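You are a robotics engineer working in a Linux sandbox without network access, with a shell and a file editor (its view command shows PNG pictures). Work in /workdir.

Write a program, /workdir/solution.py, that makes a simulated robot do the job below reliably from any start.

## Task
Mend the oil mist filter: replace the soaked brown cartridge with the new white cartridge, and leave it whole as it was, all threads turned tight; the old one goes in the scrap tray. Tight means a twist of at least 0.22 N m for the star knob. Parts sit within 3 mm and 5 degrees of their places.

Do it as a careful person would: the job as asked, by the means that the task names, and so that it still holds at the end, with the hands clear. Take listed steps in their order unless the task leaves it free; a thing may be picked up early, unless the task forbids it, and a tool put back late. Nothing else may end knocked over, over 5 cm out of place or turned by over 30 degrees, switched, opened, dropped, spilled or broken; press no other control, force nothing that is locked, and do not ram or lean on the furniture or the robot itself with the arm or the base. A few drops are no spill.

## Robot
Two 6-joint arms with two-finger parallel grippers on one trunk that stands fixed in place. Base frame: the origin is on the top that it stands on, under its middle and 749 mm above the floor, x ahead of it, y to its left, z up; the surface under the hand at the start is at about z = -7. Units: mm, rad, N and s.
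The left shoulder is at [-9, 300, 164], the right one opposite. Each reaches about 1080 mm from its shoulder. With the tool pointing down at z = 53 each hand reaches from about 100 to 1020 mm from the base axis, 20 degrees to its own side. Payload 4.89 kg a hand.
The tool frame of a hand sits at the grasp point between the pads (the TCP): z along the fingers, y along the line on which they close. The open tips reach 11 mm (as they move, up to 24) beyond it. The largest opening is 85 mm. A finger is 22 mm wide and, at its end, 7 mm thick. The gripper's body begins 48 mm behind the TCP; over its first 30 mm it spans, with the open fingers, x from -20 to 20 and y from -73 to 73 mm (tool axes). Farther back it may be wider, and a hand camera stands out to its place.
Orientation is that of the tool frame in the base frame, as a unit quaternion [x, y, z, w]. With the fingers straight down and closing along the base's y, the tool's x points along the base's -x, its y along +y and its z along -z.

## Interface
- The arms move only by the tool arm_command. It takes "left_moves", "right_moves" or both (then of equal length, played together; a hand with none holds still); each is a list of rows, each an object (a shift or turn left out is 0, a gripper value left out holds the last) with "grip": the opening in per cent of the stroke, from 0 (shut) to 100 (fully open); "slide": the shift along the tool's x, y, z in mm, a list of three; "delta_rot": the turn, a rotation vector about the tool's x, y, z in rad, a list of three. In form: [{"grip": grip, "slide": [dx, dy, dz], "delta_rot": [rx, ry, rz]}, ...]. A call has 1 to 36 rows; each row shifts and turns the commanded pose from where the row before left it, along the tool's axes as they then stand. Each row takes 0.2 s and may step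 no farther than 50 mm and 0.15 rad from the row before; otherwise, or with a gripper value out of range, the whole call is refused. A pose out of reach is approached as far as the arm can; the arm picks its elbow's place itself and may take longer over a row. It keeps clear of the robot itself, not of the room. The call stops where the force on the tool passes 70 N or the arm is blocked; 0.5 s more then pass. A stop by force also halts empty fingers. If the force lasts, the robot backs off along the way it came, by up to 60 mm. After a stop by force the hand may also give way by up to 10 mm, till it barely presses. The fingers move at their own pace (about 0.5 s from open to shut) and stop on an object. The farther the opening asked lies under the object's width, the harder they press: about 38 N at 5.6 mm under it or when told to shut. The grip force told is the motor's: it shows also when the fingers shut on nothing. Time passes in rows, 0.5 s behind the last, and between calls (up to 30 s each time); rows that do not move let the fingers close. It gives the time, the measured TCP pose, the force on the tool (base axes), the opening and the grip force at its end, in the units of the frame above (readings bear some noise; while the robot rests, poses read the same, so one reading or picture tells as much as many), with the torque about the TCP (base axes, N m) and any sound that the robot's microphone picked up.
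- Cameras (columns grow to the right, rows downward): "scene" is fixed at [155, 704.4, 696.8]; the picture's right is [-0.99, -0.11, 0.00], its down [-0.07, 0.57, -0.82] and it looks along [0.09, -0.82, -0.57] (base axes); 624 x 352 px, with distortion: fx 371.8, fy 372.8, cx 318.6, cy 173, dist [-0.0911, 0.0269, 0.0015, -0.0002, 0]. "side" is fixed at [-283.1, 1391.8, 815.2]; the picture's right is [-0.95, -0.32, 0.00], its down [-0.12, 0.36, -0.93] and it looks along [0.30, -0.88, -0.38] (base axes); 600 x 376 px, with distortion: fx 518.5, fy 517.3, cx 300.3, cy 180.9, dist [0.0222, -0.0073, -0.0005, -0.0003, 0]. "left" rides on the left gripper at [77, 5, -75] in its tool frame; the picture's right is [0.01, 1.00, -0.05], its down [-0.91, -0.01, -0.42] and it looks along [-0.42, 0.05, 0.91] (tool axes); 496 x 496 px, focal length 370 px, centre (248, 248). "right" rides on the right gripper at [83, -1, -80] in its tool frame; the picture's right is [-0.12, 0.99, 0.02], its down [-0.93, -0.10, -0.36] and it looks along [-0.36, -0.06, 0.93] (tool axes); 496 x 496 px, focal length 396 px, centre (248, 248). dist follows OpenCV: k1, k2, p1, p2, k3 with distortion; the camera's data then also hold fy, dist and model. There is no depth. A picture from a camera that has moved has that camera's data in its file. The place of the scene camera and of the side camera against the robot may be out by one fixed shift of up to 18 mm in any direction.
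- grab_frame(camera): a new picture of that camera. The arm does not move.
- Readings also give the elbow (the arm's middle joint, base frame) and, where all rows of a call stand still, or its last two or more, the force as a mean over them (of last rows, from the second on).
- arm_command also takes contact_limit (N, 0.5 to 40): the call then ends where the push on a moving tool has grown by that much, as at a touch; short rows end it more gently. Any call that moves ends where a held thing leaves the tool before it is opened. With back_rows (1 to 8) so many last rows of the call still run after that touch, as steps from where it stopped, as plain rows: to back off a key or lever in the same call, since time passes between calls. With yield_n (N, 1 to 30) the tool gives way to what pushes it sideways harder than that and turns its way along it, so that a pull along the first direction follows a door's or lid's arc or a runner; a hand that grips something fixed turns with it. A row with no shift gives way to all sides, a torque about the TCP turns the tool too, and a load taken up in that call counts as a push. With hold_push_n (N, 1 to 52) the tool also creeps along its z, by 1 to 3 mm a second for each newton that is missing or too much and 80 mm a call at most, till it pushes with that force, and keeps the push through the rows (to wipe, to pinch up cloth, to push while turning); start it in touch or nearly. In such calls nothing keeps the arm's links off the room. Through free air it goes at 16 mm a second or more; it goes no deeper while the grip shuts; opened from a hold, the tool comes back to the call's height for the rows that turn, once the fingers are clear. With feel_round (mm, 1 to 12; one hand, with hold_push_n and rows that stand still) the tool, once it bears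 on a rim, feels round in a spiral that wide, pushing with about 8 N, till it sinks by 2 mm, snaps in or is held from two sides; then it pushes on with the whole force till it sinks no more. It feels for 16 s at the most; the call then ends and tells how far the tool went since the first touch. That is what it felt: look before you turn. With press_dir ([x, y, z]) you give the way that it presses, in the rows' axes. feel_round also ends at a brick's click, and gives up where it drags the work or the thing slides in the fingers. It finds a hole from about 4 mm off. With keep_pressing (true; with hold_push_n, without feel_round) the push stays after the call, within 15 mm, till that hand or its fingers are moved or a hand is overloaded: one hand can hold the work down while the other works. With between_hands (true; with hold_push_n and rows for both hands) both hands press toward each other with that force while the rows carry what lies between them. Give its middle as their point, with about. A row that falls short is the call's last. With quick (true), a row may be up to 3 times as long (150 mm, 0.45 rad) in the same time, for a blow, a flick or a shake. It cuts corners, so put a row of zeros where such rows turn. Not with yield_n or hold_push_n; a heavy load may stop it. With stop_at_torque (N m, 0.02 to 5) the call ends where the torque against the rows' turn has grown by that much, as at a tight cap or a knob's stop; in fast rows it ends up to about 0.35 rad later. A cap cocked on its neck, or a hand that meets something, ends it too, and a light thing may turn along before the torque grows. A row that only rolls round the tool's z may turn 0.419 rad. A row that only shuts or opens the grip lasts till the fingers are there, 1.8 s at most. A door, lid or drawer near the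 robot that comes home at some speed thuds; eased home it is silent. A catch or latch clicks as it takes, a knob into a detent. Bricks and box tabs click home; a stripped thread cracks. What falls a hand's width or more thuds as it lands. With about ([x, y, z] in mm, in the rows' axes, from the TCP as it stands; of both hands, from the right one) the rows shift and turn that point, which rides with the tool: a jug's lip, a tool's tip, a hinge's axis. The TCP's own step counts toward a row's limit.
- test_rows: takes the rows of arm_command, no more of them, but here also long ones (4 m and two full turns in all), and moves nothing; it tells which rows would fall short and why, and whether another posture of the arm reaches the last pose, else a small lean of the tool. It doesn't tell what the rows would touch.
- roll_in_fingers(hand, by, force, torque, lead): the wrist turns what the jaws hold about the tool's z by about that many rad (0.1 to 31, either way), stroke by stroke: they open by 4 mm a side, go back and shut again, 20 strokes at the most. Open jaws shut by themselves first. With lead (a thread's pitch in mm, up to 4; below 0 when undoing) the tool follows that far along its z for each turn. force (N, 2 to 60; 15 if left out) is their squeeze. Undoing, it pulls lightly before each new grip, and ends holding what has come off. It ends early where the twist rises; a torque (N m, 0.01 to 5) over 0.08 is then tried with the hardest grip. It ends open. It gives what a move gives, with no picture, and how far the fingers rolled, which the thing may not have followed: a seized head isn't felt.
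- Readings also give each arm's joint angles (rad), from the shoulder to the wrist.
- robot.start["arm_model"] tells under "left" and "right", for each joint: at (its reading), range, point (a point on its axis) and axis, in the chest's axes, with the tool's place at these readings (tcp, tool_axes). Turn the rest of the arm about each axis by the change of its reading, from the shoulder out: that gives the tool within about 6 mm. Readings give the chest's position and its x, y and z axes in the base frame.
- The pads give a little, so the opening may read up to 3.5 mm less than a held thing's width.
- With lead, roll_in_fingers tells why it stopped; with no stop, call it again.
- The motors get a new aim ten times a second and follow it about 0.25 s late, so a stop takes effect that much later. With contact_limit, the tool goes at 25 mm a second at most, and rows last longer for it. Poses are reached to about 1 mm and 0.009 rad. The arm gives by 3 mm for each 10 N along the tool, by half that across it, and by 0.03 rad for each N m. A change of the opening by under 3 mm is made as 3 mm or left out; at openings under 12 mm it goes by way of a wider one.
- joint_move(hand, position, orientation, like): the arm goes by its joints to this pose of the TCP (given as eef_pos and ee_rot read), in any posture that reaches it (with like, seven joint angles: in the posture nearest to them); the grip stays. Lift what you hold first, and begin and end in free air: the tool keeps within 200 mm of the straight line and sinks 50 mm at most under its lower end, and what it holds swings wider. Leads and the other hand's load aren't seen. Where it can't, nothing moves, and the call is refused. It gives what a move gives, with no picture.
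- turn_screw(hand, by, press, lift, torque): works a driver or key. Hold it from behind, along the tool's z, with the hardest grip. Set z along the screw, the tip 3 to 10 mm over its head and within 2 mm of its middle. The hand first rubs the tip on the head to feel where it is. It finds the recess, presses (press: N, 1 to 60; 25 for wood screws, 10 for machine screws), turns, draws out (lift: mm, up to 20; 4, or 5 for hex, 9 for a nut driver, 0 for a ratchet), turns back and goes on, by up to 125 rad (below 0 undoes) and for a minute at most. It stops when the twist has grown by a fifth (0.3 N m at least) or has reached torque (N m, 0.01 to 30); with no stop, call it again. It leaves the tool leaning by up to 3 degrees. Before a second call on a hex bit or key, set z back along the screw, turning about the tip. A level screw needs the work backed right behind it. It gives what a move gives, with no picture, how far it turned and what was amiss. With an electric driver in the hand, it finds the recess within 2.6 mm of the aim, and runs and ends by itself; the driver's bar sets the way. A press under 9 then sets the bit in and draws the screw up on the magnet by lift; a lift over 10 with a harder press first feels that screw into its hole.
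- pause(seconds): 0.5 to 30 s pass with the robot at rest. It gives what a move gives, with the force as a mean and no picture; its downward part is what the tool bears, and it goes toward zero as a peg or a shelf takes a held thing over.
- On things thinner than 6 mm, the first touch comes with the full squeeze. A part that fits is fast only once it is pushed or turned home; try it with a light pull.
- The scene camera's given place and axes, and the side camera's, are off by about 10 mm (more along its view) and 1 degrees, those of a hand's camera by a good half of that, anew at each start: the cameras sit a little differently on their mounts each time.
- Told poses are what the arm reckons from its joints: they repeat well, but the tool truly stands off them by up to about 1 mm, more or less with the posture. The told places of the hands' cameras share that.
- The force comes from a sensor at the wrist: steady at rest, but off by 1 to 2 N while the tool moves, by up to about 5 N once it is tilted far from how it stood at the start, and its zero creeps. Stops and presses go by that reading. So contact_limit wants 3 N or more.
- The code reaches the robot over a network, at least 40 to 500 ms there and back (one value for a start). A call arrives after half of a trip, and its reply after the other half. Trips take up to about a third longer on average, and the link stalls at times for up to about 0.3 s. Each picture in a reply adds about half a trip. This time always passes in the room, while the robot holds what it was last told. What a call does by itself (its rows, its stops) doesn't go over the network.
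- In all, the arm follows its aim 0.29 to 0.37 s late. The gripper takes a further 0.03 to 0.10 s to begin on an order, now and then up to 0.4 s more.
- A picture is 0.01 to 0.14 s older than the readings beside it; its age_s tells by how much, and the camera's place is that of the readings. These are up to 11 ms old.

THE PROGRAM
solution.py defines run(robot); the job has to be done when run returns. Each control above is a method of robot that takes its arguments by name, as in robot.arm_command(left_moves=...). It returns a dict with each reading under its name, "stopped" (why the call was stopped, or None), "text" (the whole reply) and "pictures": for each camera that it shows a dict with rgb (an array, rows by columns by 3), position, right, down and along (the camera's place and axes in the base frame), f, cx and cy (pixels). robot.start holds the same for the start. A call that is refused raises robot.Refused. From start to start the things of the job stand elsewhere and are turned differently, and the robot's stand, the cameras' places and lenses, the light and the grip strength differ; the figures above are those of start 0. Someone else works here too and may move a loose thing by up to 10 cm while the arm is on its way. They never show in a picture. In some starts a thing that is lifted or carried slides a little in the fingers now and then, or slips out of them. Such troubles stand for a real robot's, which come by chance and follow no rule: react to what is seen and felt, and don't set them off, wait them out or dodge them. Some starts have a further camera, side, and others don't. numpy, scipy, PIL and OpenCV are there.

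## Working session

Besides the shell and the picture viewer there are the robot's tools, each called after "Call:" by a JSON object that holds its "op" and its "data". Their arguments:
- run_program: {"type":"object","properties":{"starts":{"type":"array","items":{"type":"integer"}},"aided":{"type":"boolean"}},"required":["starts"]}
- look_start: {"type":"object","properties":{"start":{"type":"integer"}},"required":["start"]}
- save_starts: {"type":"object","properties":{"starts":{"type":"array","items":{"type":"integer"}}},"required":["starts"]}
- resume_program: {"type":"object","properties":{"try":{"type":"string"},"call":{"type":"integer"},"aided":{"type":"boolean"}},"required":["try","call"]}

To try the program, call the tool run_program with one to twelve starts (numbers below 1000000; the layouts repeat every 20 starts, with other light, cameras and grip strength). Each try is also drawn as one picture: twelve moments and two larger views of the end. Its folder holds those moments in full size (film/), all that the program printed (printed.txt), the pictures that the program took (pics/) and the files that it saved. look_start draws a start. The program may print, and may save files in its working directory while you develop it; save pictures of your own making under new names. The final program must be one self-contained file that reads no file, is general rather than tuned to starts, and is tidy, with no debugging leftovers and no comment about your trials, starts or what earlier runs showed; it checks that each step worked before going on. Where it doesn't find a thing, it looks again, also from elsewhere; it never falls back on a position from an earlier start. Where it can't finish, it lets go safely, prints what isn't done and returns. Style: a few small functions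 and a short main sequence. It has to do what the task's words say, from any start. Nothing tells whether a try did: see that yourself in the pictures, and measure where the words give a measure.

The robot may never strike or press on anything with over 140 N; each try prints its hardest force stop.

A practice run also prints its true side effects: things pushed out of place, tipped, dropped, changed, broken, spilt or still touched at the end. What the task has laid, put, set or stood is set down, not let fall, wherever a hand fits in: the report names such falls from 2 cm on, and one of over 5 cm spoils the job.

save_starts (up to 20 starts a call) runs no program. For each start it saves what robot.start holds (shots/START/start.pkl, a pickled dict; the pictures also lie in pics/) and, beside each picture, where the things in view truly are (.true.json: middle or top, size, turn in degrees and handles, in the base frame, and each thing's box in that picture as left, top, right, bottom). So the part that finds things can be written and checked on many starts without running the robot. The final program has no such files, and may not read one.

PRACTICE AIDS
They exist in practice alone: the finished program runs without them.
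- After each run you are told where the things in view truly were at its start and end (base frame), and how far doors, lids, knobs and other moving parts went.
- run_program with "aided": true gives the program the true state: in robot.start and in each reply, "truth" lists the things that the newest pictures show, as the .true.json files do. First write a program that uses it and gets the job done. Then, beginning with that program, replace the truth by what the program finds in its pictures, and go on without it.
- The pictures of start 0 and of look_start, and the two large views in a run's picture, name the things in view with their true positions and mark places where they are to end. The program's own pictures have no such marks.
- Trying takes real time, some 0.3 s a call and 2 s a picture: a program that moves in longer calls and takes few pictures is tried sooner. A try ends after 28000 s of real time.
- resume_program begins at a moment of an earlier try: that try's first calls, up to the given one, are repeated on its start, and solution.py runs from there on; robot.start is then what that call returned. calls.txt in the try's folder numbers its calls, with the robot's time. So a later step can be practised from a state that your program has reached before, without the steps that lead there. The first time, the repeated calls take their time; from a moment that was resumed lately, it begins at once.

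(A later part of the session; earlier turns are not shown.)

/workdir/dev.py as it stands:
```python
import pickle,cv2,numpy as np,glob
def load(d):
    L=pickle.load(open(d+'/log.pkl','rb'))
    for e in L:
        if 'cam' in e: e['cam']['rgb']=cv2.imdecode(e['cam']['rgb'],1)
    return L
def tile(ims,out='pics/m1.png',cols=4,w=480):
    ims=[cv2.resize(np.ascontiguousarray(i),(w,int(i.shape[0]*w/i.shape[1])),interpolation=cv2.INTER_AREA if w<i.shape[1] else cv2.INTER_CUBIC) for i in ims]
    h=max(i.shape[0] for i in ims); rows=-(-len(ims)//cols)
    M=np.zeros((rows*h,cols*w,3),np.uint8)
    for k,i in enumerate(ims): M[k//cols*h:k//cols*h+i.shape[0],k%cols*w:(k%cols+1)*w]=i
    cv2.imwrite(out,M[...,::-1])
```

```bash
cd /workdir && cat final.py
```

```text
"""Replace the cartridge of the oil mist filter, using the right hand and its camera.

Knob, hood and retainer are taken off the rod and stood on the table, the old cartridge goes in
the tray, and all goes back round the new cartridge. Each part is looked at before and after it
is moved, and is moved again if it is not where it belongs. Units: mm, rad, N.
"""
from collections import namedtuple
from contextlib import suppress

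import cv2
import numpy as np
from numpy.linalg import norm
from scipy import ndimage
from scipy.optimize import least_squares
from scipy.spatial.transform import Rotation

UP = np.array([0.0, 0.0, 1.0])
RNG = np.random.default_rng(0)
CELL = 5
GRID = np.dstack(np.mgrid[-100:700:CELL, -560:480:CELL]).astype(np.float32)   # the cells of the table's map
STILL = {"slide": [0, 0, 0]}

# Colours: hue, hue tolerance, least and most saturation, least and most brightness (OpenCV's HSV).
RED, GREEN, BLACK = (1, 9, 105, 255, 30, 255), (68, 24, 50, 255, 12, 255), (0, 90, 0, 90, 0, 150)
BRASS, YELLOW, WHITE = (27, 12, 35, 255, 80, 255), (27, 10, 100, 255, 70, 255), (0, 90, 0, 75, 0, 255)

# Round parts at nominal size; depths count down from the middle of the top face.
#   rims: sharp edges (radius, depth, relative height of six lobes)
#   solids: cylinders (radius, upper depth, lower depth)
#   paint: circles inside the coloured material (radius, depth)
#   hold, fallen_hold: width and depth at which the part is gripped when upright, and when fallen
#   tips: the depth that the fingertips must not pass; lean: the hand's, for the rod to pass the palm
Part = namedtuple("Part", "name colour rims solids paint hold fallen_hold tips lean")
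KNOB = Part("star knob", RED, ((16.3, 0, 0.1), (18.8, 2.3, 0.1), (18.8, 13.7, 0.1), (11, 24, 0)),
            ((16.9, 0, 16), (11, 16, 24)), ((14, 3), (14, 12)), (40, 8), (40, 8), 22.5, 0)
HOOD = Part("hood", BLACK, ((4.75, 0, 0), (17.9, 0, 0), (38, 16, 0), (38, 21.8, 0), (37, 114, 0)),
            ((17.9, 0, 16), (38, 16, 21.8), (37, 21.8, 114)), ((14, 4), (33, 19)), (76, 26), (75, 34), 60, 0)
RETAINER = Part("retainer", BRASS,
                ((4.75, 0, 0), (10.8, 0, 0), (10.8, 14, 0), (23.8, 14, 0), (23.8, 18, 0), (4.75, 18, 0)),
                ((10.8, 0, 14), (23.8, 14, 18)), ((8, 1), (21, 16)), (22, 7), (48, 16), 13, 0)
OLD = Part("old cartridge", GREEN, ((11, 0, 0), (25.9, 0, 0), (25.9, 4, 0), (25.9, 70, 0), (11, 70, 0)),
           ((25.9, 0, 70),), ((17, 1), (23, 2)), (52, 9), (52, 25), 50, -0.6)
NEW = OLD._replace(name="new cartridge")

# The filter at nominal size: heights over the table, and the thread.
TOPS = {KNOB: 195, HOOD: 170, RETAINER: 144, OLD: 126, NEW: 126}
ROD_TOP, BOWL_TOP, PITCH = 179, 62, 1.25
TIGHT = 0.42   # N m at the wrist, which leaves the knob well over the 0.22 asked for
STROKE = 2.6   # the wrist turns the knob between minus and plus this angle


class Mishap(Exception):
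    """A step did not work."""


# ------------------------------------------------------------------------------------ geometry

class Pose(namedtuple("Pose", "top axis")):
    """The middle of a part's top face, and the direction from its foot to its top."""

    @property
    def tilt(self):
        return np.arctan2(norm(self.axis[:2]), self.axis[2])

    @property
    def heading(self):
        return np.arctan2(self.axis[1], self.axis[0])

    @property
    def fallen(self):
        return self.tilt > 0.35

    def at(self, depth):
        return self.top - depth * self.axis


def at_height(point, z):
    return np.array([point[0], point[1], z])


def raised(pose, z):
    """The hand pose, lifted to at least this height."""
    return np.r_[pose[:2], max(pose[2], z), pose[3:]]


def wrap(angle):
    return (angle + np.pi) % (2 * np.pi) - np.pi


def polar(radius, angle, depth):
    return np.stack(np.broadcast_arrays(radius * np.cos(angle), radius * np.sin(angle), -depth), -1)


def lowest(part, tilt):
    """How far a tilted part reaches below the middle of its top face, at nominal size."""
    return max(radius * abs(np.sin(tilt)) + depth * np.cos(tilt) for radius, depth, _ in part.rims)


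def orientation(yaw, lean):
    """Tool axes with the fingers closing level; a lean below zero raises the camera."""
    return Rotation.from_euler("ZY", [yaw, -lean]).as_matrix() * [-1, 1, -1]


def cells_near(start, end, distance):
    way = (end - start)[:2]
    share = np.clip((GRID - start[:2]) @ way / (way @ way + 1e-6), 0, 1)
    return norm(GRID - start[:2] - share[..., None] * way, axis=2) < distance


# -------------------------------------------------------------------------------------- vision

def sample(image, pixels):
    return cv2.remap(image.astype(np.float32, copy=False), pixels, None, cv2.INTER_LINEAR)


def edge_fields(rgb):
    """Presence and direction (as a doubled angle) of an edge at each pixel, from coarse to fine."""
    image = cv2.GaussianBlur(np.sqrt(rgb.astype(np.float32) + 10), (0, 0), 0.9)
    gx, gy = (cv2.Sobel(image, -1, *way, scale=1 / 8) for way in ((1, 0), (0, 1)))
    xx, yy, xy = (gx * gx).sum(2), (gy * gy).sum(2), (gx * gy).sum(2)
    field = np.dstack([yy - xx, -2 * xy]) / (cv2.dilate(xx + yy, np.ones((5, 5))) + 0.03)[..., None]
    return [cv2.GaussianBlur(field, (0, 0), blur) * np.float32(np.hypot(1, blur)) for blur in (5, 2.2, 0.8)]


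class View:
    """A picture and its camera, corrected by a shift, a turn and a change of focal length."""

    def __init__(self, picture, correction):
        axes = np.array([picture["right"], picture["down"], picture["along"]]).T
        self.position = picture["position"] + axes @ correction[:3]
        self.axes = axes @ Rotation.from_rotvec(correction[3:6]).as_matrix()
        self.focal = picture["f"] * (1 + correction[6])
        self.centre = np.array([picture["cx"], picture["cy"]])
        self.rgb = cv2.blur(picture["rgb"], (3, 3))
        self.edges = edge_fields(picture["rgb"])

    def project(self, points):
        local = (points - self.position) @ self.axes
        return (local[..., :2] / np.maximum(local[..., 2:], 1) * self.focal + self.centre).astype(np.float32)

    def on_level(self, mask, z):
        pixels = np.argwhere(mask)[:, ::-1]
        rays = np.c_[(pixels - self.centre) / self.focal, np.ones(len(pixels))] @ self.axes.T
        return self.position + rays * ((z - self.position[2]) / rays[:, 2:])

    def from_above(self, image, z):
        return sample(image, self.project(np.dstack([GRID, np.full(GRID.shape[:2], z)])))

    def coloured(self, colour):
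        hue, tolerance, pale, vivid, dark, bright = colour
        h, s, v = cv2.cvtColor(self.rgb, cv2.COLOR_RGB2HSV).astype(int).transpose(2, 0, 1)
        return (abs((h - hue + 90) % 180 - 90) <= tolerance) & (pale <= s) & (s <= vivid) & (dark <= v) & (v <= bright)

    def table_maps(self, z):
        """The cells of the table that look bare, yellow and white."""
        logs = np.log(self.rgb + 8.0)
        middle = self.from_above(logs, z)[(abs(GRID - [240, 0]) < [140, 320]).all(2)]
        logs -= np.median(middle[middle[:, 0] > 0], axis=0)
        light = logs.mean(2)
        bare = (norm(logs - light[..., None], axis=2) < 0.11) & (abs(light) < 0.7)
        masks = bare, ~bare & self.coloured(YELLOW), ~bare & self.coloured(WHITE) & (light > 0)
        return [self.from_above(mask, z + rise) > 0.8 for mask, rise in zip(masks, (0, 15, 0))]


def outline(part, eyes):
    """Points on the part's rims and, as each eye sees them, its sides; and the edges' directions."""
    points, ways = [], []
    for radius, depth, lobes in part.rims:
        angles = np.tile(np.linspace(0, 2 * np.pi, int(18 + radius + 200 * lobes), endpoint=False), (len(eyes), 1))
        here, ahead = (polar(radius * (1 + lobes * np.cos(6 * a)), a, depth) for a in (angles, angles + 0.01))
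        points.append(here)
        ways.append((ahead - here) * 100 / radius)
    for radius, upper, lower in part.solids:
        half = np.arccos(np.minimum(1, radius / norm(eyes[:, :2], axis=1, keepdims=True)))
        for side in (-half, half):
            points.append(polar(radius, np.arctan2(eyes[:, 1:2], eyes[:, :1]) + side, np.arange(upper + 2, lower, 4)))
            ways.append(np.zeros_like(points[-1]) + UP)
    return np.hstack(points), np.hstack(ways)


def unhidden(part, points, eyes):
    """Which points none of the part's own cylinders hides from the eyes."""
    rays = eyes[:, None] - points
    nearest = -(rays * points)[..., :2].sum(-1) / (rays[..., :2] ** 2).sum(-1)
    visible = np.ones(nearest.shape, bool)
    for radius, upper, lower in part.solids:
        a, b = ((-depth - points[..., 2]) / rays[..., 2] for depth in (upper + 0.2, lower - 0.2))
        enter, leave = np.maximum(np.minimum(a, b), 0), np.maximum(a, b)
        closest = points + rays * np.clip(nearest, enter, leave)[..., None]
        visible &= (leave < 0) | (np.hypot(closest[..., 0], closest[..., 1]) > radius - 0.2)
    return visible


class Matcher:
    """Fits a part's shape to pictures. A trial pose holds x, y, z, the tilt about x and y, and the spin."""

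    def __init__(self, part, scale, views):
        self.part, self.scale, self.views = part, scale, views
        self.masks = [view.coloured(part.colour).astype(np.float32) for view in views]
        self.paint = np.vstack([polar(radius, np.arange(12) * np.pi / 6, depth) for radius, depth in part.paint])

    def score(self, trials, level):
        """How well edges and colour agree with each trial pose: about 0.1 by chance, 1 at best."""
        turns = Rotation.from_rotvec(trials[:, 3:] * [1, 1, 0]) * Rotation.from_rotvec(trials[:, 3:] * UP)
        back = turns.inv().as_matrix()
        edges = weights = colour = 0
        for view, mask in zip(self.views, self.masks):
            eyes = (back @ (view.position - trials[:, :3])[..., None])[..., 0] / self.scale
            points, ways = outline(self.part, eyes)
            here, ahead, inside = (view.project(trials[:, None, :3] + self.scale * local @ back)
                                   for local in (points, points + ways, self.paint))
            u, v = (ahead - here).transpose(2, 0, 1)
            field = sample(view.edges[level], here)
            agreement = (field[..., 0] * (u * u - v * v) + field[..., 1] * 2 * u * v) / (u * u + v * v + 1e-9)
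            weight = unhidden(self.part, points, eyes) * np.hypot(u, v)
            edges += (np.minimum(agreement, 1) * weight).sum(1)
            weights += weight.sum(1)
            colour += sample(mask, inside).mean(1) / len(self.views)
        return (edges / (weights + 1e-9) + 0.1) * (0.2 + 0.8 * colour)

    def fit(self, trials, spread, rounds):
        """Breed the best trials, from coarse edges to fine; gives the best score and pose."""
        for level, count in enumerate(rounds):
            for step in range(count):
                scores = self.score(trials, level)
                best = trials[np.argsort(-scores)[:14]]
                a, b, c = best[RNG.integers(len(best), size=(3, 120))]
                noise = RNG.normal(size=a.shape) * spread * 0.3 ** (level + step / count)
                trials = np.r_[best, a + (b - c) * RNG.random((120, 1)) + noise * RNG.random((120, 1))]
        return scores.max(), Pose(best[0, :3], Rotation.from_rotvec(best[0, 3:] * [1, 1, 0]).apply(UP))

    def near(self, pose):
        middle = np.r_[pose.top, polar(pose.tilt, pose.heading + np.pi / 2, 0)]
        spread = np.array([5, 5, 8, 0.08, 0.08, 1])
        return self.fit(middle + RNG.normal(size=(1000, 6)) * RNG.random((1000, 1)) * spread, spread, (0, 9, 14))

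    def search(self, levels, tilts, allowed):
        """The best fit anywhere over the allowed cells, begun where the pictures agree on the part's colour."""
        votes = np.hstack([sum(view.from_above(mask, z)[allowed] for view, mask in zip(self.views, self.masks))
                           for z in levels]).astype(float) ** 6 + 1e-9
        places = np.vstack([np.c_[GRID[allowed], np.full(allowed.sum(), z)] for z in levels])
        fits = []
        for tilt in tilts:
            heading, spin = RNG.random((2, 2500)) * 2 * np.pi
            turns = polar(tilt, heading, 0)
            tops = RNG.choice(places, 2500, p=votes / votes.sum())
            tops -= self.scale * Rotation.from_rotvec(turns).apply(RNG.choice(self.paint, 2500))
            fits.append(self.fit(np.c_[tops, turns[:, :2], spin], np.array([8, 8, 8, 0.2, 0.2, 0.4]), (7, 9, 12)))
        return max(fits, key=lambda fit: fit[0])


def solve_camera(sightings):
    """The camera's correction, the knob's top and the parts' scale that explain where the knob appeared."""
    def misfit(unknown):
        shift, turn, zoom, top, scale = np.split(unknown, [3, 6, 7, 10])
        terms = [shift / 5, turn / 0.01, zoom / 0.015, (scale - 1) / 0.05]
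        for view, pose in sightings:
            seen = (pose.top - view.position) @ view.axes * scale * (1 + zoom * UP)
            error = Rotation.from_rotvec(-turn).apply((top - view.position) @ view.axes - shift) - seen
            terms.append((error - 0.85 * seen * (error @ seen) / (seen @ seen)) / 0.15)
        return np.concatenate(terms)
    best = least_squares(misfit, np.r_[np.zeros(7), sightings[0][1].top, 1], x_scale="jac", loss="soft_l1").x
    return best[:7], best[7:10], best[10]


def thickest_patch(mask):
    mask = ndimage.binary_opening(ndimage.binary_fill_holes(mask), iterations=3)
    labels = ndimage.label(mask)[0]
    return mask & (labels == labels.flat[ndimage.distance_transform_edt(mask).argmax()])


def leaflet_heights(cells):
    """The leaflet leans back from its front edge, which stands on the table."""
    if not cells.any():
        return np.zeros(cells.shape)
    corners = cv2.approxPolyDP(cv2.convexHull(GRID[cells]), 12, True)[:, 0]
    sides = np.roll(corners, -1, axis=0) - corners
    front = np.argmax(-sides[:, 1] - 0.8 * abs(sides[:, 0]))
    behind = (GRID - corners[front]) @ [-sides[front, 1], sides[front, 0]] / norm(sides[front])
    return np.clip(1.75 * behind + 25, 5, 290)


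# ---------------------------------------------------------------------------------------- hand

class Hand:
    """One arm. Its poses hold x, y, z, the yaw (not wrapped) and the lean."""

    def __init__(self, robot, side):
        self.robot, self.side, self.reply = robot, side, robot.start
        self.base = np.array(robot.start["arm_model"][side]["point"][0])
        self.yaw, self.lean, self.aim = self.measured_angles()

    def read(self, name):
        return np.array(self.reply[f"{self.side}_{name}"], float)

    @property
    def position(self):
        return self.read("eef_pos")

    @property
    def pose(self):
        return np.r_[self.position, self.yaw, self.lean]

    def measured_angles(self):
        joints, axes = self.read("joint angles"), Rotation.from_quat(self.read("ee_rot")).as_matrix()
        rough = (joints[0] - joints[6]) * (1 if self.side == "right" else -1)
        return rough + wrap(np.arctan2(-axes[0, 1], axes[1, 1]) - rough), np.arctan2(-axes[2, 0], -axes[2, 2]), axes
< truncated lines 309-518 >
... to measure the filter")
    hand.grip(0)
    hand.shift(top + 55 * UP - hand.position, step=25)
    if not hand.lower_to(top[2], step=1, touch=4):
        raise Mishap("the knob is not where it was seen")
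    height = hand.position[2] - finger_reach(0)
    hand.shift(60 * UP)
    hand.grip(85)
    correction[:3] += (height - top[2]) * sightings[0][0].axes[2]
    bench.correction, bench.scale, bench.table = correction, scale, height - TOPS[KNOB] * scale
    bench.rod = at_height(top, bench.table + ROD_TOP * scale)
    bench.poses = {part: Pose(bench.seat(part), UP) for part in (KNOB, HOOD, RETAINER, OLD)}


def possible_cells(bench, part):
    """Where a part can be: on the table or the filter; not in the leaflet's drawings, nor where its twin is."""
    cells = ndimage.binary_dilation(ndimage.binary_fill_holes(bench.bare) | bench.tray, iterations=10)
    cells &= ~ndimage.binary_erosion(bench.leaflet, iterations=5, border_value=1)
    cells |= cells_near(bench.rod, bench.rod, 90)
    for other, pose in bench.poses.items():
        if other is not part and other.colour == part.colour:
            cells &= ~cells_near(pose.top, bench.foot(other), 32)
    return cells


def search(bench, part, views, cells):
    levels = np.arange(bench.table + 5, bench.rod[2] + 50, 10)
    return Matcher(part, bench.scale, views).search(levels, np.linspace(0, np.pi, 5), cells)


def guesses(bench, part):
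    """Where to look for a part: where it was last, then wherever new overviews suggest."""
    if part in bench.poses:
        yield bench.poses[part]
    for attempt in range(3):
        views = bench.survey(attempt)
        cells = possible_cells(bench, part)
        for _ in range(3):
            pose = search(bench, part, views, cells)[1]
            cells &= ~cells_near(pose.top, pose.top, 70)
            yield pose


def look_down_on(bench, part, point):
    """Pictures from two sides, with the hand above the point."""
    above = at_height(point, max(bench.table + 190, point[2] + 90))
    views = []
    for side in (-1.1, 1.1):
        wish = bench.hand.bearing(above) + side
        above = bench.route(np.r_[above, wish, 0])[1][:3]
        options = [(abs(turn), np.r_[above, wish + turn, 0]) for turn in np.linspace(-1.2, 1.2, 9)]
        bench.travel(bench.choose(options, part, 85))
        views.append(bench.look())
    return views


def find(bench, part):
    """Note the part's pose; gives the close pictures that show it."""
    for guess in guesses(bench, part):
        try:
            views = look_down_on(bench, part, guess.top)
        except Mishap:
            continue
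        cells = possible_cells(bench, part)
        score, pose = Matcher(part, bench.scale, views).near(guess)
        if score < 0.55:
            score, pose = max((score, pose), search(bench, part, views, cells), key=lambda fit: fit[0])
        if score > 0.4 and cells[cells_near(pose.top, pose.top, CELL)].any():
            bench.poses[part] = pose
            return views
    raise Mishap(f"the {part.name} is nowhere to be seen")


def find_tray(bench):
    """The tray's outline: its middle, size and angle."""
    for attempt in range(1, 4):
        if bench.tray.sum() * CELL ** 2 > 10000:
            return cv2.minAreaRect(GRID[bench.tray])
        bench.survey(attempt)
    raise Mishap("the scrap tray is nowhere to be seen")


# ------------------------------------------------------------------------------------ handling

def finger_reach(opening):
    """How far the fingertips reach past the TCP."""
    return np.interp(opening, [0, 22, 38, 52, 70, 85], [23.7, 23.5, 22, 19.5, 15.5, 11])


def grip_pose(part, pose, scale, yaw, lean):
    """The hand's pose for a grip as deep on the part as the fingertips have room for."""
    width, depth = np.multiply(part.fallen_hold if pose.fallen else part.hold, scale)
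    floor = pose.top[2] - (scale * lowest(part, pose.tilt) - 2 if pose.fallen else scale * part.tips)
    room = (pose.at(depth)[2] - floor - 11 * abs(np.sin(lean))) / np.cos(lean)
    return np.r_[pose.at(depth) - max(0, finger_reach(width) - room) * orientation(yaw, lean)[:, 2], yaw, lean]


def grip_options(bench, part):
    """Ways to grip. The fingers close across any tilt, so that leaning the hand can take it out."""
    pose, options = bench.poses[part], []
    ahead = bench.hand.bearing(pose.top)
    plumb = np.sin(pose.tilt) < 0.07
    yaws = ahead + np.linspace(-2.4, 2.4, 17) if plumb else pose.heading + np.pi * np.arange(-2, 3)
    for yaw in yaws[abs(yaws - ahead) < 3.3]:
        aligned = np.arctan2(0 if plumb else -pose.axis @ polar(1, yaw, 0), pose.axis[2])
        for lean in np.linspace(-1.1, 0.8, 20) if pose.fallen else [aligned + part.lean]:
            righted = wrap(lean - aligned)
            cost = 0.2 * abs(yaw - ahead) + 0.5 * abs(lean) + 4 * max(0, righted - 0.6, -righted - 1)
            options.append((cost, grip_pose(part, pose, bench.scale, yaw, lean)))
    return options


def confirm(bench, part, views):
    """A last look from just above the part, which checks and refines its pose."""
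    view = bench.look()
    score, pose = Matcher(part, bench.scale, [view]).near(bench.poses[part])
    if score < 0.25 or norm(pose.top - bench.poses[part].top) > 7:
        raise Mishap("it is no longer where it was")
    bench.poses[part] = Matcher(part, bench.scale, views + [view]).near(pose)[1]


def grasp(bench, part, views):
    hand, pose = bench.hand, bench.poses[part]
    width = bench.scale * (part.fallen_hold if pose.fallen else part.hold)[0]
    goal = bench.choose(grip_options(bench, part), part, min(85, width + 22))
    bench.travel(raised(goal, max(goal[2] + 30, pose.top[2] + 40, bench.foot(part)[2] + 60)))
    if not pose.fallen:
        confirm(bench, part, views)
        pose = bench.poses[part]
        goal = grip_pose(part, pose, bench.scale, *goal[3:])
    hand.grip(width + 22)
    hand.centre_over(goal)
    if hand.lower_to(goal[2], step=4) and hand.position[2] > goal[2] + 5:
        raise Mishap("the fingers met something on the way down")
    hand.centre_over(goal)
    hand.grip(0)
    if abs(hand.read("width") - width) > 5:
        raise Mishap("the fingers missed it")
    axis = pose.axis if pose.tilt > 0.07 else UP
    bench.held = part
    bench.in_hand = Pose((pose.top - hand.position) @ hand.aim * [1, 0, 1], axis @ hand.aim * [1, 0, 1])


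def lift(bench):
    """Lift the held part clear of what it stands on, unscrewing it if it is the knob on its rod."""
    height = 12
    if bench.on_rod(bench.held):
        height += max(0, bench.rod[2] - bench.foot(bench.held)[2])
        if bench.held is KNOB:
            bench.tight = False
            unscrew(bench.hand)
    if bench.hand.shift(height * UP, step=5, touch=25):
        raise Mishap("it does not lift freely")


def placing_pose(bench, spot):
    """The hand's pose that rests the held part on the spot, as upright as the hand can turn it."""
    part, (top, axis) = bench.held, bench.in_hand
    upright, options = np.arctan2(-axis[0], -axis[2]), []
    for lean in [upright] if -0.8 < upright < 0.4 else np.linspace(0, np.clip(upright, -1.3, 1.3), 14):
        for turn in np.linspace(-2.4, 2.4, 17):
            yaw = bench.hand.bearing(spot) + turn
            position = spot + bench.scale * lowest(part, lean - upright) * UP - orientation(yaw, lean) @ top
            options.append((0.2 * abs(turn) + 8 * abs(lean - upright), np.r_[position, yaw, lean]))
    return bench.choose(options, part, min(85, bench.hand.read("width") + 22))


def release(bench):
    hand = bench.hand
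    if bench.held is not None:
        bench.poses[bench.held] = Pose(hand.position + hand.aim @ bench.in_hand.top, hand.aim @ bench.in_hand.axis)
        bench.held = None
    hand.grip(hand.read("width") + 22)
    hand.shift(65 * UP, step=8)
    hand.grip(85)


def set_down(bench, spot):
    goal = placing_pose(bench, spot)
    bench.travel(raised(goal, goal[2] + 50))
    if not bench.hand.lower_to(goal[2] - 15, step=2) or bench.hand.position[2] > goal[2] + 20:
        raise Mishap("it did not come to rest at the expected height")
    release(bench)


def park(bench):
    """Stand the held part on bare table, near by and with room round it."""
    room = ndimage.distance_transform_edt(bench.heights(bench.held) == 0) * CELL
    reach = norm(GRID - bench.hand.base[:2], axis=2)
    cost = norm(GRID - bench.hand.position[:2], axis=2) + 6 * np.maximum(0, 85 - room)
    cost += 1000 * ((room < 50) | (abs(reach - 475) > 205) | (abs(GRID[..., 0] - 290) > 160))
    cost += 300 * (leaflet_heights(bench.leaflet) > 5)
    set_down(bench, at_height(GRID.reshape(-1, 2)[cost.argmin()], bench.table))


def discard(bench):
    set_down(bench, at_height(find_tray(bench)[0], bench.table + 4))


def thread_on_rod(bench):
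    """Lower the held part over the rod, feeling for the way in wherever it catches."""
    hand = bench.hand
    foot = bench.seat(bench.held) - bench.scale * lowest(bench.held, 0) * UP
    goal = placing_pose(bench, foot)
    bench.travel(raised(goal, goal[2] + bench.rod[2] - foot[2] + 25))
    hand.centre_over(goal)
    for _ in range(1 if bench.held is KNOB else 3):
        hand.lower_to(goal[2] - 8, step=2.5)
        if hand.position[2] > goal[2] + 2:
            hand.play([STILL] * 3, hold_push_n=8, feel_round=6, press_dir=(-UP @ hand.aim).tolist())
        if hand.position[2] < goal[2] + 3:
            break
    if hand.position[2] > goal[2] + 22:
        raise Mishap("it does not go down the rod")


def mount(bench):
    thread_on_rod(bench)
    release(bench)


# -------------------------------------------------------------------------------------- thread

def regrip(hand, wrist):
    """Take a new hold of the knob at this wrist angle; gives the upward force on the open hand."""
    hand.grip(hand.read("width") + 18)
    hand.roll_to(wrist)
    unloaded = hand.read("ft_force")[2]
    hand.grip(0)
    return unloaded


def thread_holds(hand, unloaded):
    """Pull lightly at the knob, and ease off again if the thread holds it."""
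    hand.shift(3.5 * UP, step=1.5)
    holds = hand.read("ft_force")[2] < unloaded - 3
    if holds:
        hand.shift(-2.5 * UP)
    return holds


def unscrew(hand):
    for _ in range(16):
        unloaded = regrip(hand, STROKE)
        hand.roll_to(-STROKE)
        if not thread_holds(hand, unloaded):
            return
    raise Mishap("it does not come off its thread")


def start_thread(hand, unloaded):
    for _ in range(3):
        hand.roll_to(-STROKE)
        hand.shift(-2 * UP)
        hand.roll_to(STROKE, step=0.2, stop_at_torque=0.15)
        if thread_holds(hand, unloaded):
            return
        hand.shift(-10 * UP, step=1, touch=4)
    raise Mishap("it does not take the thread")


def tighten(hand):
    """Turn the seated knob on in small steps; tells whether the mean twist got high enough."""
    regrip(hand, 0)
    twists = []
    for wrist in np.arange(0.05, 2, 0.05):
        hand.roll_to(wrist)
        twists.append(hand.read("wrist_torque")[2])
        if sum(twists[-4:]) / 4 > TIGHT:
            return True
    return False


def screw_on(bench):
    hand = bench.hand
    unloaded = hand.read("ft_force")[2]
    thread_on_rod(bench)
    start_thread(hand, unloaded)
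    bench.held, bench.poses[KNOB] = None, Pose(bench.seat(KNOB), UP)
    for _ in range(16):
        regrip(hand, -STROKE)
        hand.shift(-PITCH * STROKE / np.pi * UP)
        bench.tight = hand.roll_to(STROKE, step=0.2, stop_at_torque=0.15) and tighten(hand)
        if bench.tight:
            break
    release(bench)


# ----------------------------------------------------------------------------------------- job

def is_in_tray(bench, part):
    middle = (bench.poses[part].top + bench.foot(part)) / 2
    inside = cv2.pointPolygonTest(cv2.boxPoints(find_tray(bench)), tuple(middle[:2]), True)
    return inside > 20 and middle[2] < bench.table + 12 + bench.scale * lowest(part, 0) / 2


def is_parked(bench, part):
    foot = bench.foot(part)
    return (bench.poses[part].tilt < 0.1 and foot[2] < bench.table + 7 and norm((foot - bench.rod)[:2]) > 100
            and not is_in_tray(bench, part))


def is_seated(bench, part):
    error = bench.poses[part].top - bench.seat(part)
    return norm(error[:2]) < 2.5 and -5 < error[2] < 2.5 and bench.poses[part].tilt < 0.06


def is_screwed_down(bench, part):
    return bench.tight and norm(bench.foot(part) - bench.poses[HOOD].top) < 4


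def free_hand(bench):
    """After a mishap: stand what is still held on the table, open the fingers and draw back."""
    hand, part = bench.hand, bench.held
    if part is not None and hand.read("width") > 5:
        try:
            hand.follow(bench.route(hand.pose)[:1], step=5, touch=25)
            return park(bench)
        except Mishap:
            if hand.read("width") > 5:
                hand.lower_to(bench.table + 25)
    if bench.held is not None and hand.read("width") <= 5:
        bench.held = None
        bench.poses[part] = Pose(at_height(hand.position, bench.table + bench.scale * lowest(part, 0)), UP)
    release(bench)


def bring(bench, part, place, is_done):
    """Move a part until it is seen where it belongs; a fallen part is first stood up."""
    for _ in range(10):
        views = find(bench, part)
        if is_done(bench, part):
            return
        try:
            grasp(bench, part, views)
            lift(bench)
            (park if bench.poses[part].fallen else place)(bench)
        except Mishap as mishap:
            print(f"Trying the {part.name} again: {mishap}")
            free_hand(bench)
        bench.survey()
    raise Mishap(f"the {part.name} does not get to its place")


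STEPS = (("take off the knob", KNOB, park, is_parked),
         ("take off the hood", HOOD, park, is_parked),
         ("take off the retainer", RETAINER, park, is_parked),
         ("put the old cartridge in the tray", OLD, discard, is_in_tray),
         ("fit the new cartridge", NEW, mount, is_seated),
         ("refit the retainer", RETAINER, mount, is_seated),
         ("refit the hood", HOOD, mount, is_seated),
         ("screw the knob tight", KNOB, screw_on, is_screwed_down),
         ("see that the old cartridge is still in the tray", OLD, discard, is_in_tray))


def run(robot):
    bench, to_do = Bench(Hand(robot, "right")), list(STEPS)
    try:
        Hand(robot, "left").follow(np.array([[520, 480, 450, 0.6, 0], [190, 880, 450, 1.5, 0]]))
        calibrate(bench)
        find(bench, NEW)
        while to_do:
            bring(bench, *to_do[0][1:])
            to_do.pop(0)
        print("The filter is mended and the old cartridge is in the tray.")
    except (Mishap, robot.Refused) as trouble:
        print(f"Stopped: {trouble}. Not done: {'; '.join(step[0] for step in to_do)}.")
        with suppress(Mishap, robot.Refused):
            free_hand(bench)
```

```bash
cd /workdir && cat harness.py; cat lg.sh; cat pv.py; ls runs | tail -20
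```

```text
# ================================================================ development harness
import pickle, time, traceback, builtins
np.set_printoptions(suppress=True, precision=1, linewidth=250)
_N = {"star knob": "star knob", "hood": "filter hood", "retainer": "brass retainer", "old cartridge": "soaked brown cartridge", "new cartridge": "white cartridge"}
class _S: T = {}; calls = 0; t = 0; pics = []; bench = None; finds = []; stats = []
def _log(*a):
    with open("log.txt", "a") as f: builtins.print("%4d %4.0f" % (_S.calls, _S.t), *a, file=f)
def print(*a): _log("PRINT", *a); builtins.print(str(a[0])[:110])
class _Robot:
    def __init__(s, r): s.r = r; s.start = r.start; s.Refused = r.Refused; s.note(r.start)
    def note(s, o):
        for t in o.get("truth", []) or []: _S.T[t["name"]] = t
        _S.t = o.get("t", _S.t)
    def __getattr__(s, n):
        def call(**k):
            o = getattr(s.r, n)(**k); _S.calls += 1; s.note(o)
            if n == "grab_frame":
                c = dict(o["pictures"][k["camera"]]); c["rgb"] = cv2.imencode(".png", c["rgb"])[1]
                _S.pics.append(dict(cam=c, T=dict(_S.T), call=_S.calls)); o["pictures"][k["camera"]]["id"] = len(_S.pics) - 1
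            elif n == "test_rows":
                if "every row" not in o["text"]: _log("    test", o["text"][:150].replace("\n", " "))
            else:
                ex = [l[:100] for l in o["text"].split("\n") if not l.startswith(("left", "right", "chest", "t:"))]
                if ex: _log("    ", n, o["right_eef_pos"], "w", o["right_width"], "F", o["right_ft_force"], "Tz", o["right_wrist_torque"][2], ex)
            return o
        return call
def _true(part, pose, scale):
    t = _S.T.get(_N[part.name])
    return "err %s tilt %s" % (pose.at(scale * lowest(part, 0) / 2) - t["centre"], t["tilt"]) if t else ""
def _wrap(owner, name, after):
    f = owner[name] if isinstance(owner, dict) else getattr(owner, name)
    def g(*a, **k):
        r = f(*a, **k); after(r, *a, **k); return r
    owner.__setitem__(name, g) if isinstance(owner, dict) else setattr(owner, name, g)
_G = globals()
_wrap(View, "__init__", lambda r, v, p, c: setattr(v, "id", p.get("id")))
_wrap(Bench, "__init__", lambda r, b, h: setattr(_S, "bench", b))
for _n in ("near", "search"):
    _wrap(Matcher, _n, lambda r, m, *a, _n=_n: _log("  ", _n, m.part.name, [v.id for v in m.views], "%.2f" % r[0], r[1].top, "tilt %.1f" % np.degrees(r[1].tilt), _true(m.part, r[1], m.scale)))
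_wrap(_G, "find", lambda r, b, p: _log("FOUND", p.name, b.poses[p].top, "seat", b.poses[p].top - b.seat(p), "tilt %.1f" % np.degrees(b.poses[p].tilt), _true(p, b.poses[p], b.scale)))
_wrap(Bench, "choose", lambda r, b, o, p, w: len(o) != 9 and _log("  choose", p.name, r[:3], "yaw %.2f lean %.2f" % tuple(r[3:]), "room", b.room(b.columns(p), r, w)[[0,1,5,8,11]].round()))
_wrap(_G, "calibrate", lambda r, b: _log("CAL", b.correction[:3], np.degrees(b.correction[3:6]), "zoom %.3f s %.3f table %.1f" % (b.correction[6], b.scale, b.table), b.rod,
      "true s %.3f table %s" % ((_S.T["filter hood"]["foot_top_z"][1] - _S.T["white cartridge"]["foot_top_z"][0]) / 170, _S.T["white cartridge"]["foot_top_z"][0]) if _S.T else ""))
_wrap(_G, "grasp", lambda r, b, p, v: _log("PICKED", p.name, "w", b.hand.read("width"), b.in_hand.top, b.hand.read("ft_force")))
_wrap(_G, "thread_holds", lambda r, h, u: _log("    thread", r, h.position, h.read("ft_force")))
_wrap(_G, "tighten", lambda r, h: _log("TIGHT", r, h.read("wrist_torque")))
_wrap(_G, "thread_on_rod", lambda r, b: _log("ONROD", b.held.name, b.hand.position + b.hand.aim @ b.in_hand.top - b.seat(b.held), _true(b.held, Pose(b.hand.position + b.hand.aim @ b.in_hand.top, b.hand.aim @ b.in_hand.axis), b.scale)))
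_run = run
def run(robot):
    t0 = time.process_time()
    try: _run(_Robot(robot))
    except Exception: print("CRASH"); _log(traceback.format_exc())
    b = _S.bench; _log("END cpu %.0f pics %d" % (time.process_time() - t0, len(_S.pics)))
    pickle.dump(dict(pics=_S.pics, correction=b.correction, scale=b.scale, table=b.table, rod=b.rod), open("log.pkl", "wb"))
#!/bin/bash
# lg.sh run from to [grep -v pattern]
awk -v a=$2 -v b=$3 '$1>=a && $1<=b' runs/$1/log.txt | grep -v "${4:-XXXX}" | sed -e 's/arm_command//' -e "s/stopped in row//" -e 's/(right hand)//' -e 's/the force on the tool changed by as much.*/TOUCH/' -e 's/  */ /g' -e 's/\[ /[/g' | cut -c1-170
import sys,pickle,cv2,numpy as np
from dev import tile
D=pickle.load(open('runs/%s/log.pkl'%sys.argv[1],'rb')); ids=[int(a) for a in sys.argv[2:]]
ims=[cv2.putText(cv2.imdecode(D['pics'][i]['cam']['rgb'],1),str(i),(5,30),0,1,(255,255,255),2) for i in ids]
tile(ims,cols=min(len(ims),5),w=360 if len(ims)>3 else 496)
009_start9
010_start9
011_start0
011_start11
011_start12
011_start13
011_start15
011_start17
011_start19
011_start2
011_start3
011_start4
011_start5
011_start7
012_start2
013_start2
014_start2
015_start2
016_start12
016_start13
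```

```bash
cd /workdir && sed -n 305,522p final.py
```

```text
        joints, axes = self.read("joint angles"), Rotation.from_quat(self.read("ee_rot")).as_matrix()
        rough = (joints[0] - joints[6]) * (1 if self.side == "right" else -1)
        return rough + wrap(np.arctan2(-axes[0, 1], axes[1, 1]) - rough), np.arctan2(-axes[2, 0], -axes[2, 2]), axes

    def play(self, rows, **guard):
        """Play the rows; tells whether the guard ended them. Any other stop is a mishap."""
        for first in range(0, len(rows), 36):
            self.reply = self.robot.arm_command(**{f"{self.side}_moves": rows[first:first + 36]}, **guard)
            if self.reply["stopped"]:
                self.yaw, self.lean, self.aim = self.measured_angles()
                if not guard or "left the tool" in self.reply["stopped"]:
                    raise Mishap(self.reply["stopped"])
                return True
        return False

    def rows_through(self, waypoints, step, turn):
        here, axes, rows = self.pose, self.aim, []
        for goal in waypoints:
            count = int(max(norm((goal - here)[:3]) / step, norm((goal - here)[3:]) / turn)) + 1
            for pose in np.linspace(here, goal, count + 1)[1:]:
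                turned = orientation(*pose[3:])
                rows.append({"slide": ((pose - here)[:3] @ axes).tolist(),
                             "delta_rot": Rotation.from_matrix(axes.T @ turned).as_rotvec().tolist()})
                here, axes = pose, turned
        return rows

    def reaches(self, waypoints):
        answer = self.robot.test_rows(**{f"{self.side}_moves": self.rows_through(waypoints, 100, 0.45)})
        return "every row is in reach" in answer["text"]

    def follow(self, waypoints, step=40, touch=None):
        """Go through the poses in straight lines; with a touch force, tells whether a touch ended the move."""
        rows, goal = self.rows_through(waypoints, step, 0.125), waypoints[-1]
        self.yaw, self.lean, self.aim = *goal[3:], orientation(*goal[3:])
        touched = self.play(rows, contact_limit=touch) if touch else self.play(rows + [STILL])
        if not touched and norm(self.position - goal[:3]) > 10:
            self.yaw, self.lean, self.aim = self.measured_angles()
            raise Mishap("the arm fell short of its aim")
        return touched

    def shift(self, offset, step=10, touch=None):
        return self.follow([self.pose + np.r_[offset, 0, 0]], step, touch)

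    def lower_to(self, z, step=3, touch=4.5):
        return self.shift((z - self.position[2]) * UP, step, touch)

    def centre_over(self, point):
        for _ in range(4):
            error = at_height(point[:2] - self.position[:2], 0)
            if norm(error) > 0.5:
                self.shift(0.8 * error)

    def grip(self, opening):
        self.play([{"grip": float(min(100, opening / 0.85))}])

    def roll_to(self, wrist, step=0.4, **guard):
        """Turn the upright hand's last joint to this angle, which grows clockwise as seen from above."""
        angle = wrist - self.read("joint angles")[6]
        count = int(abs(angle) / step) + 1
        self.yaw, self.lean, self.aim = self.yaw - angle, 0, self.aim @ Rotation.from_rotvec(angle * UP).as_matrix()
        return self.play([{"delta_rot": [0, 0, angle / count]}] * count, **guard)

    def bearing(self, point):
        """The angle of the first joint that puts the wrist over this point."""
        x, y = point[:2] - self.base[:2]
        return np.arctan2(y, x) - np.arcsin(134 / max(134, np.hypot(x, y)))

    def spheres(self, pose, opening):
        """Centres and radii of spheres that cover the fingertips, gripper, camera and wrist."""
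        axes, tip = orientation(*pose[3:]), opening / 2 + 5
        local = np.array([[0, tip, 5, 11], [0, -tip, 5, 11], [0, 52, -48, 22], [0, -52, -48, 22], [0, 0, -75, 30],
                          [80, 0, -88, 32], [0, 0, -120, 44], [0, 0, -180, 44], [0, 0, -242, 52]])
        centres = pose[:3] + local[:, :3] @ axes.T
        left = polar(1, self.bearing(centres[-1]) + np.pi / 2, 0)
        inward = np.cross(left, axes[:, 2])
        wrist = centres[-1] + 100 * inward / norm(inward) - np.outer([0, 64, 127], left)
        return np.r_[centres, wrist], np.r_[local[:, 3], 52, 48, 55]


# --------------------------------------------------------------------------------------- bench

class Bench:
    """What is known of the table and the parts, and how the hand gets about among them."""

    def __init__(self, hand):
        self.hand = hand
        self.correction, self.scale, self.table = np.zeros(7), 1.0, 0.0
        self.rod = None                               # the top of the filter's rod
        self.bare = self.tray = self.leaflet = None   # cells of the map
        self.poses = {}                               # where each part was last
        self.held = self.in_hand = None               # the held part, and its pose in the tool frame
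        self.tight = False

    def look(self):
        return View(self.hand.robot.grab_frame(camera=self.hand.side)["pictures"][self.hand.side], self.correction)

    def overview(self, attempt):
        """Three pictures of the whole table; each attempt takes them from other places."""
        hand, views = self.hand, []
        poses = np.array([[340, -280, 470, 0, -0.3], [330, -50, 470, 0, -0.3], [310, 170, 470, 0.6, -0.3]])
        poses[:, :3] += ((0, 0, 0), (70, 50, -40), (-30, -50, -20))[attempt % 3]
        for pose in poses if hand.position[1] < -50 else poses[::-1]:
            hand.follow([raised(hand.pose, 320), pose])
            views.append(self.look())
        return views

    def survey(self, attempt=0):
        """Map the bare table, the tray and the leaflet."""
        views = self.overview(attempt)
        bare, yellow, white = np.any([view.table_maps(self.table) for view in views], axis=0)
        self.bare = ndimage.binary_opening(bare, iterations=2)
        taken = ~self.bare & ~cells_near(self.rod, self.rod, 85)
        self.leaflet = ndimage.binary_dilation(thickest_patch(white & taken), iterations=2)
        self.tray = thickest_patch(yellow & taken & ~self.leaflet)
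        return views

    def foot(self, part):
        return self.poses[part].at(self.scale * lowest(part, 0))

    def seat(self, part):
        return at_height(self.rod, self.table + self.scale * TOPS[part])

    def on_rod(self, part):
        return norm((self.poses[part].top + self.foot(part))[:2] / 2 - self.rod[:2]) < 25

    def heights(self, without):
        """How high things reach over each cell of the table, leaving out one part."""
        unknown = 75.0
        heights = np.where(self.bare, 0, np.where(cells_near(self.rod, self.rod, 100), 15, unknown))
        heights[ndimage.binary_dilation(self.tray, iterations=3) & ~self.bare] = 32
        heights[self.leaflet] = leaflet_heights(self.leaflet)[self.leaflet]
        bodies = [(at, at, radius, top) for at, radius, top in (
            (self.rod, 54 * self.scale, BOWL_TOP * self.scale), (self.rod, 8, ROD_TOP * self.scale),
            (np.zeros(3), 65, 600), (self.hand.base * [1, -1, 1], 90, 300))]   # bowl, rod, trunk, other arm
        for part, pose in self.poses.items():
            radius, foot = self.scale * lowest(part, np.pi / 2), self.foot(part)
            heights[cells_near(pose.top, foot, radius + 25) & (heights == unknown)] = 0
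            if part is not without:
                top = max(pose.top[2], foot[2]) + radius * np.sin(pose.tilt) - self.table
                bodies.append((pose.top, foot, radius + 3, top))
        return np.max([heights] + [top * cells_near(a, b, radius) for a, b, radius, top in bodies], axis=0)

    def columns(self, without):
        heights = ndimage.maximum_filter(self.heights(without), 2)[::2, ::2]
        return np.c_[GRID[::2, ::2][heights > 0] - CELL / 2, heights[heights > 0] + self.table]

    def room(self, columns, pose, opening):
        """The gap between each sphere of the arm, then of its load, and the nearest thing."""
        centres, radii = self.hand.spheres(pose, opening)
        if self.held is not None:
            foot = pose[:3] + orientation(*pose[3:]) @ self.in_hand.at(self.scale * lowest(self.held, 0) - 8)
            centres, radii = np.r_[centres, [foot]], np.r_[radii, self.scale * lowest(self.held, np.pi / 2)]
        gaps = centres[:, None] - columns[norm(columns[:, :2] - centres[7, :2], axis=1) < 300]
        gaps[..., 2] = np.maximum(gaps[..., 2], 0)
        return np.minimum(norm(gaps, axis=2).min(1, initial=300), centres[:, 2] - self.table + 5) - radii

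    def route(self, goal):
        """Waypoints: up, across no higher than it takes to clear everything, and down."""
        columns = self.columns(self.held)
        for level in np.arange(goal[2], max(goal[2], 380) + 1, 15):
            across = raised(self.hand.pose, level), raised(goal, level)
            if all(self.room(columns, pose, 85).min() > 12 for pose in np.linspace(*across, 14)):
                break
        return [*across, goal]

    def travel(self, goal):
        for waypoint in self.route(goal):
            if norm(waypoint - self.hand.pose) > 2.5 or norm((waypoint - self.hand.pose)[3:]) > 1e-3:
                self.hand.follow([waypoint], step=40 if self.held is None else 25)

    def choose(self, options, part, opening):
        """Of the options (a cost and a hand pose), the cheapest that leaves the arm room and is in reach."""
        columns = self.columns(part)

        def cost(option):
            room = self.room(columns, option[1], opening)[:12]
            return option[0] + (np.maximum(30 - room, 0) ** 2 / 400 + np.maximum(3 - room, 0)).sum()

        for _, pose in sorted(options, key=cost)[:60]:
            if self.hand.reaches(self.route(pose)):
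                return pose
        raise Mishap(f"the hand finds no way to reach the {part.name} or its place")


# ------------------------------------------------------------------------------------- finding

def sight_knob(view, height):
    return Matcher(KNOB, 1, [view]).search(height + np.arange(-20, 21, 10), [0], np.ones(GRID.shape[:2], bool))


def find_filter(bench):
    for attempt in range(3):
        fits = [sight_knob(view, TOPS[KNOB]) for view in bench.overview(attempt)]
        score, pose = max(fits, key=lambda fit: fit[0])
        if score > 0.55 and abs(pose.top[2] - TOPS[KNOB]) < 70:
            return at_height(pose.top, TOPS[KNOB])
    raise Mishap("the filter is nowhere to be seen")


def calibrate(bench):
    """Find the filter; correct the camera by seeing the knob from several sides and by touching it."""
    hand, sightings = bench.hand, []
    top = find_filter(bench)
    for *offset, yaw in ((0, 0, 140, 0), (0, 60, 120, 0), (60, 0, 120, 0), (0, -60, 120, 0), (0, 0, 140, -1.5),
                         (0, 0, 40, -1.5), (0, 0, 30, 0), (0, 0, 40, 1.6), (0, 0, 140, 1.6)):
        hand.follow([np.r_[top + offset, yaw, 0]])
        view = bench.look()
        score, pose = sight_knob(view, top[2])
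        if score > 0.5:
            sightings.append((view, pose))
            correction, top, scale = solve_camera(sightings)
    if len(sightings) < 6:
        raise Mishap("the knob does not show clearly enough to measure the filter")
    hand.grip(0)
    hand.shift(top + 55 * UP - hand.position, step=25)
    if not hand.lower_to(top[2], step=1, touch=4):
        raise Mishap("the knob is not where it was seen")
    height = hand.position[2] - finger_reach(0)
```

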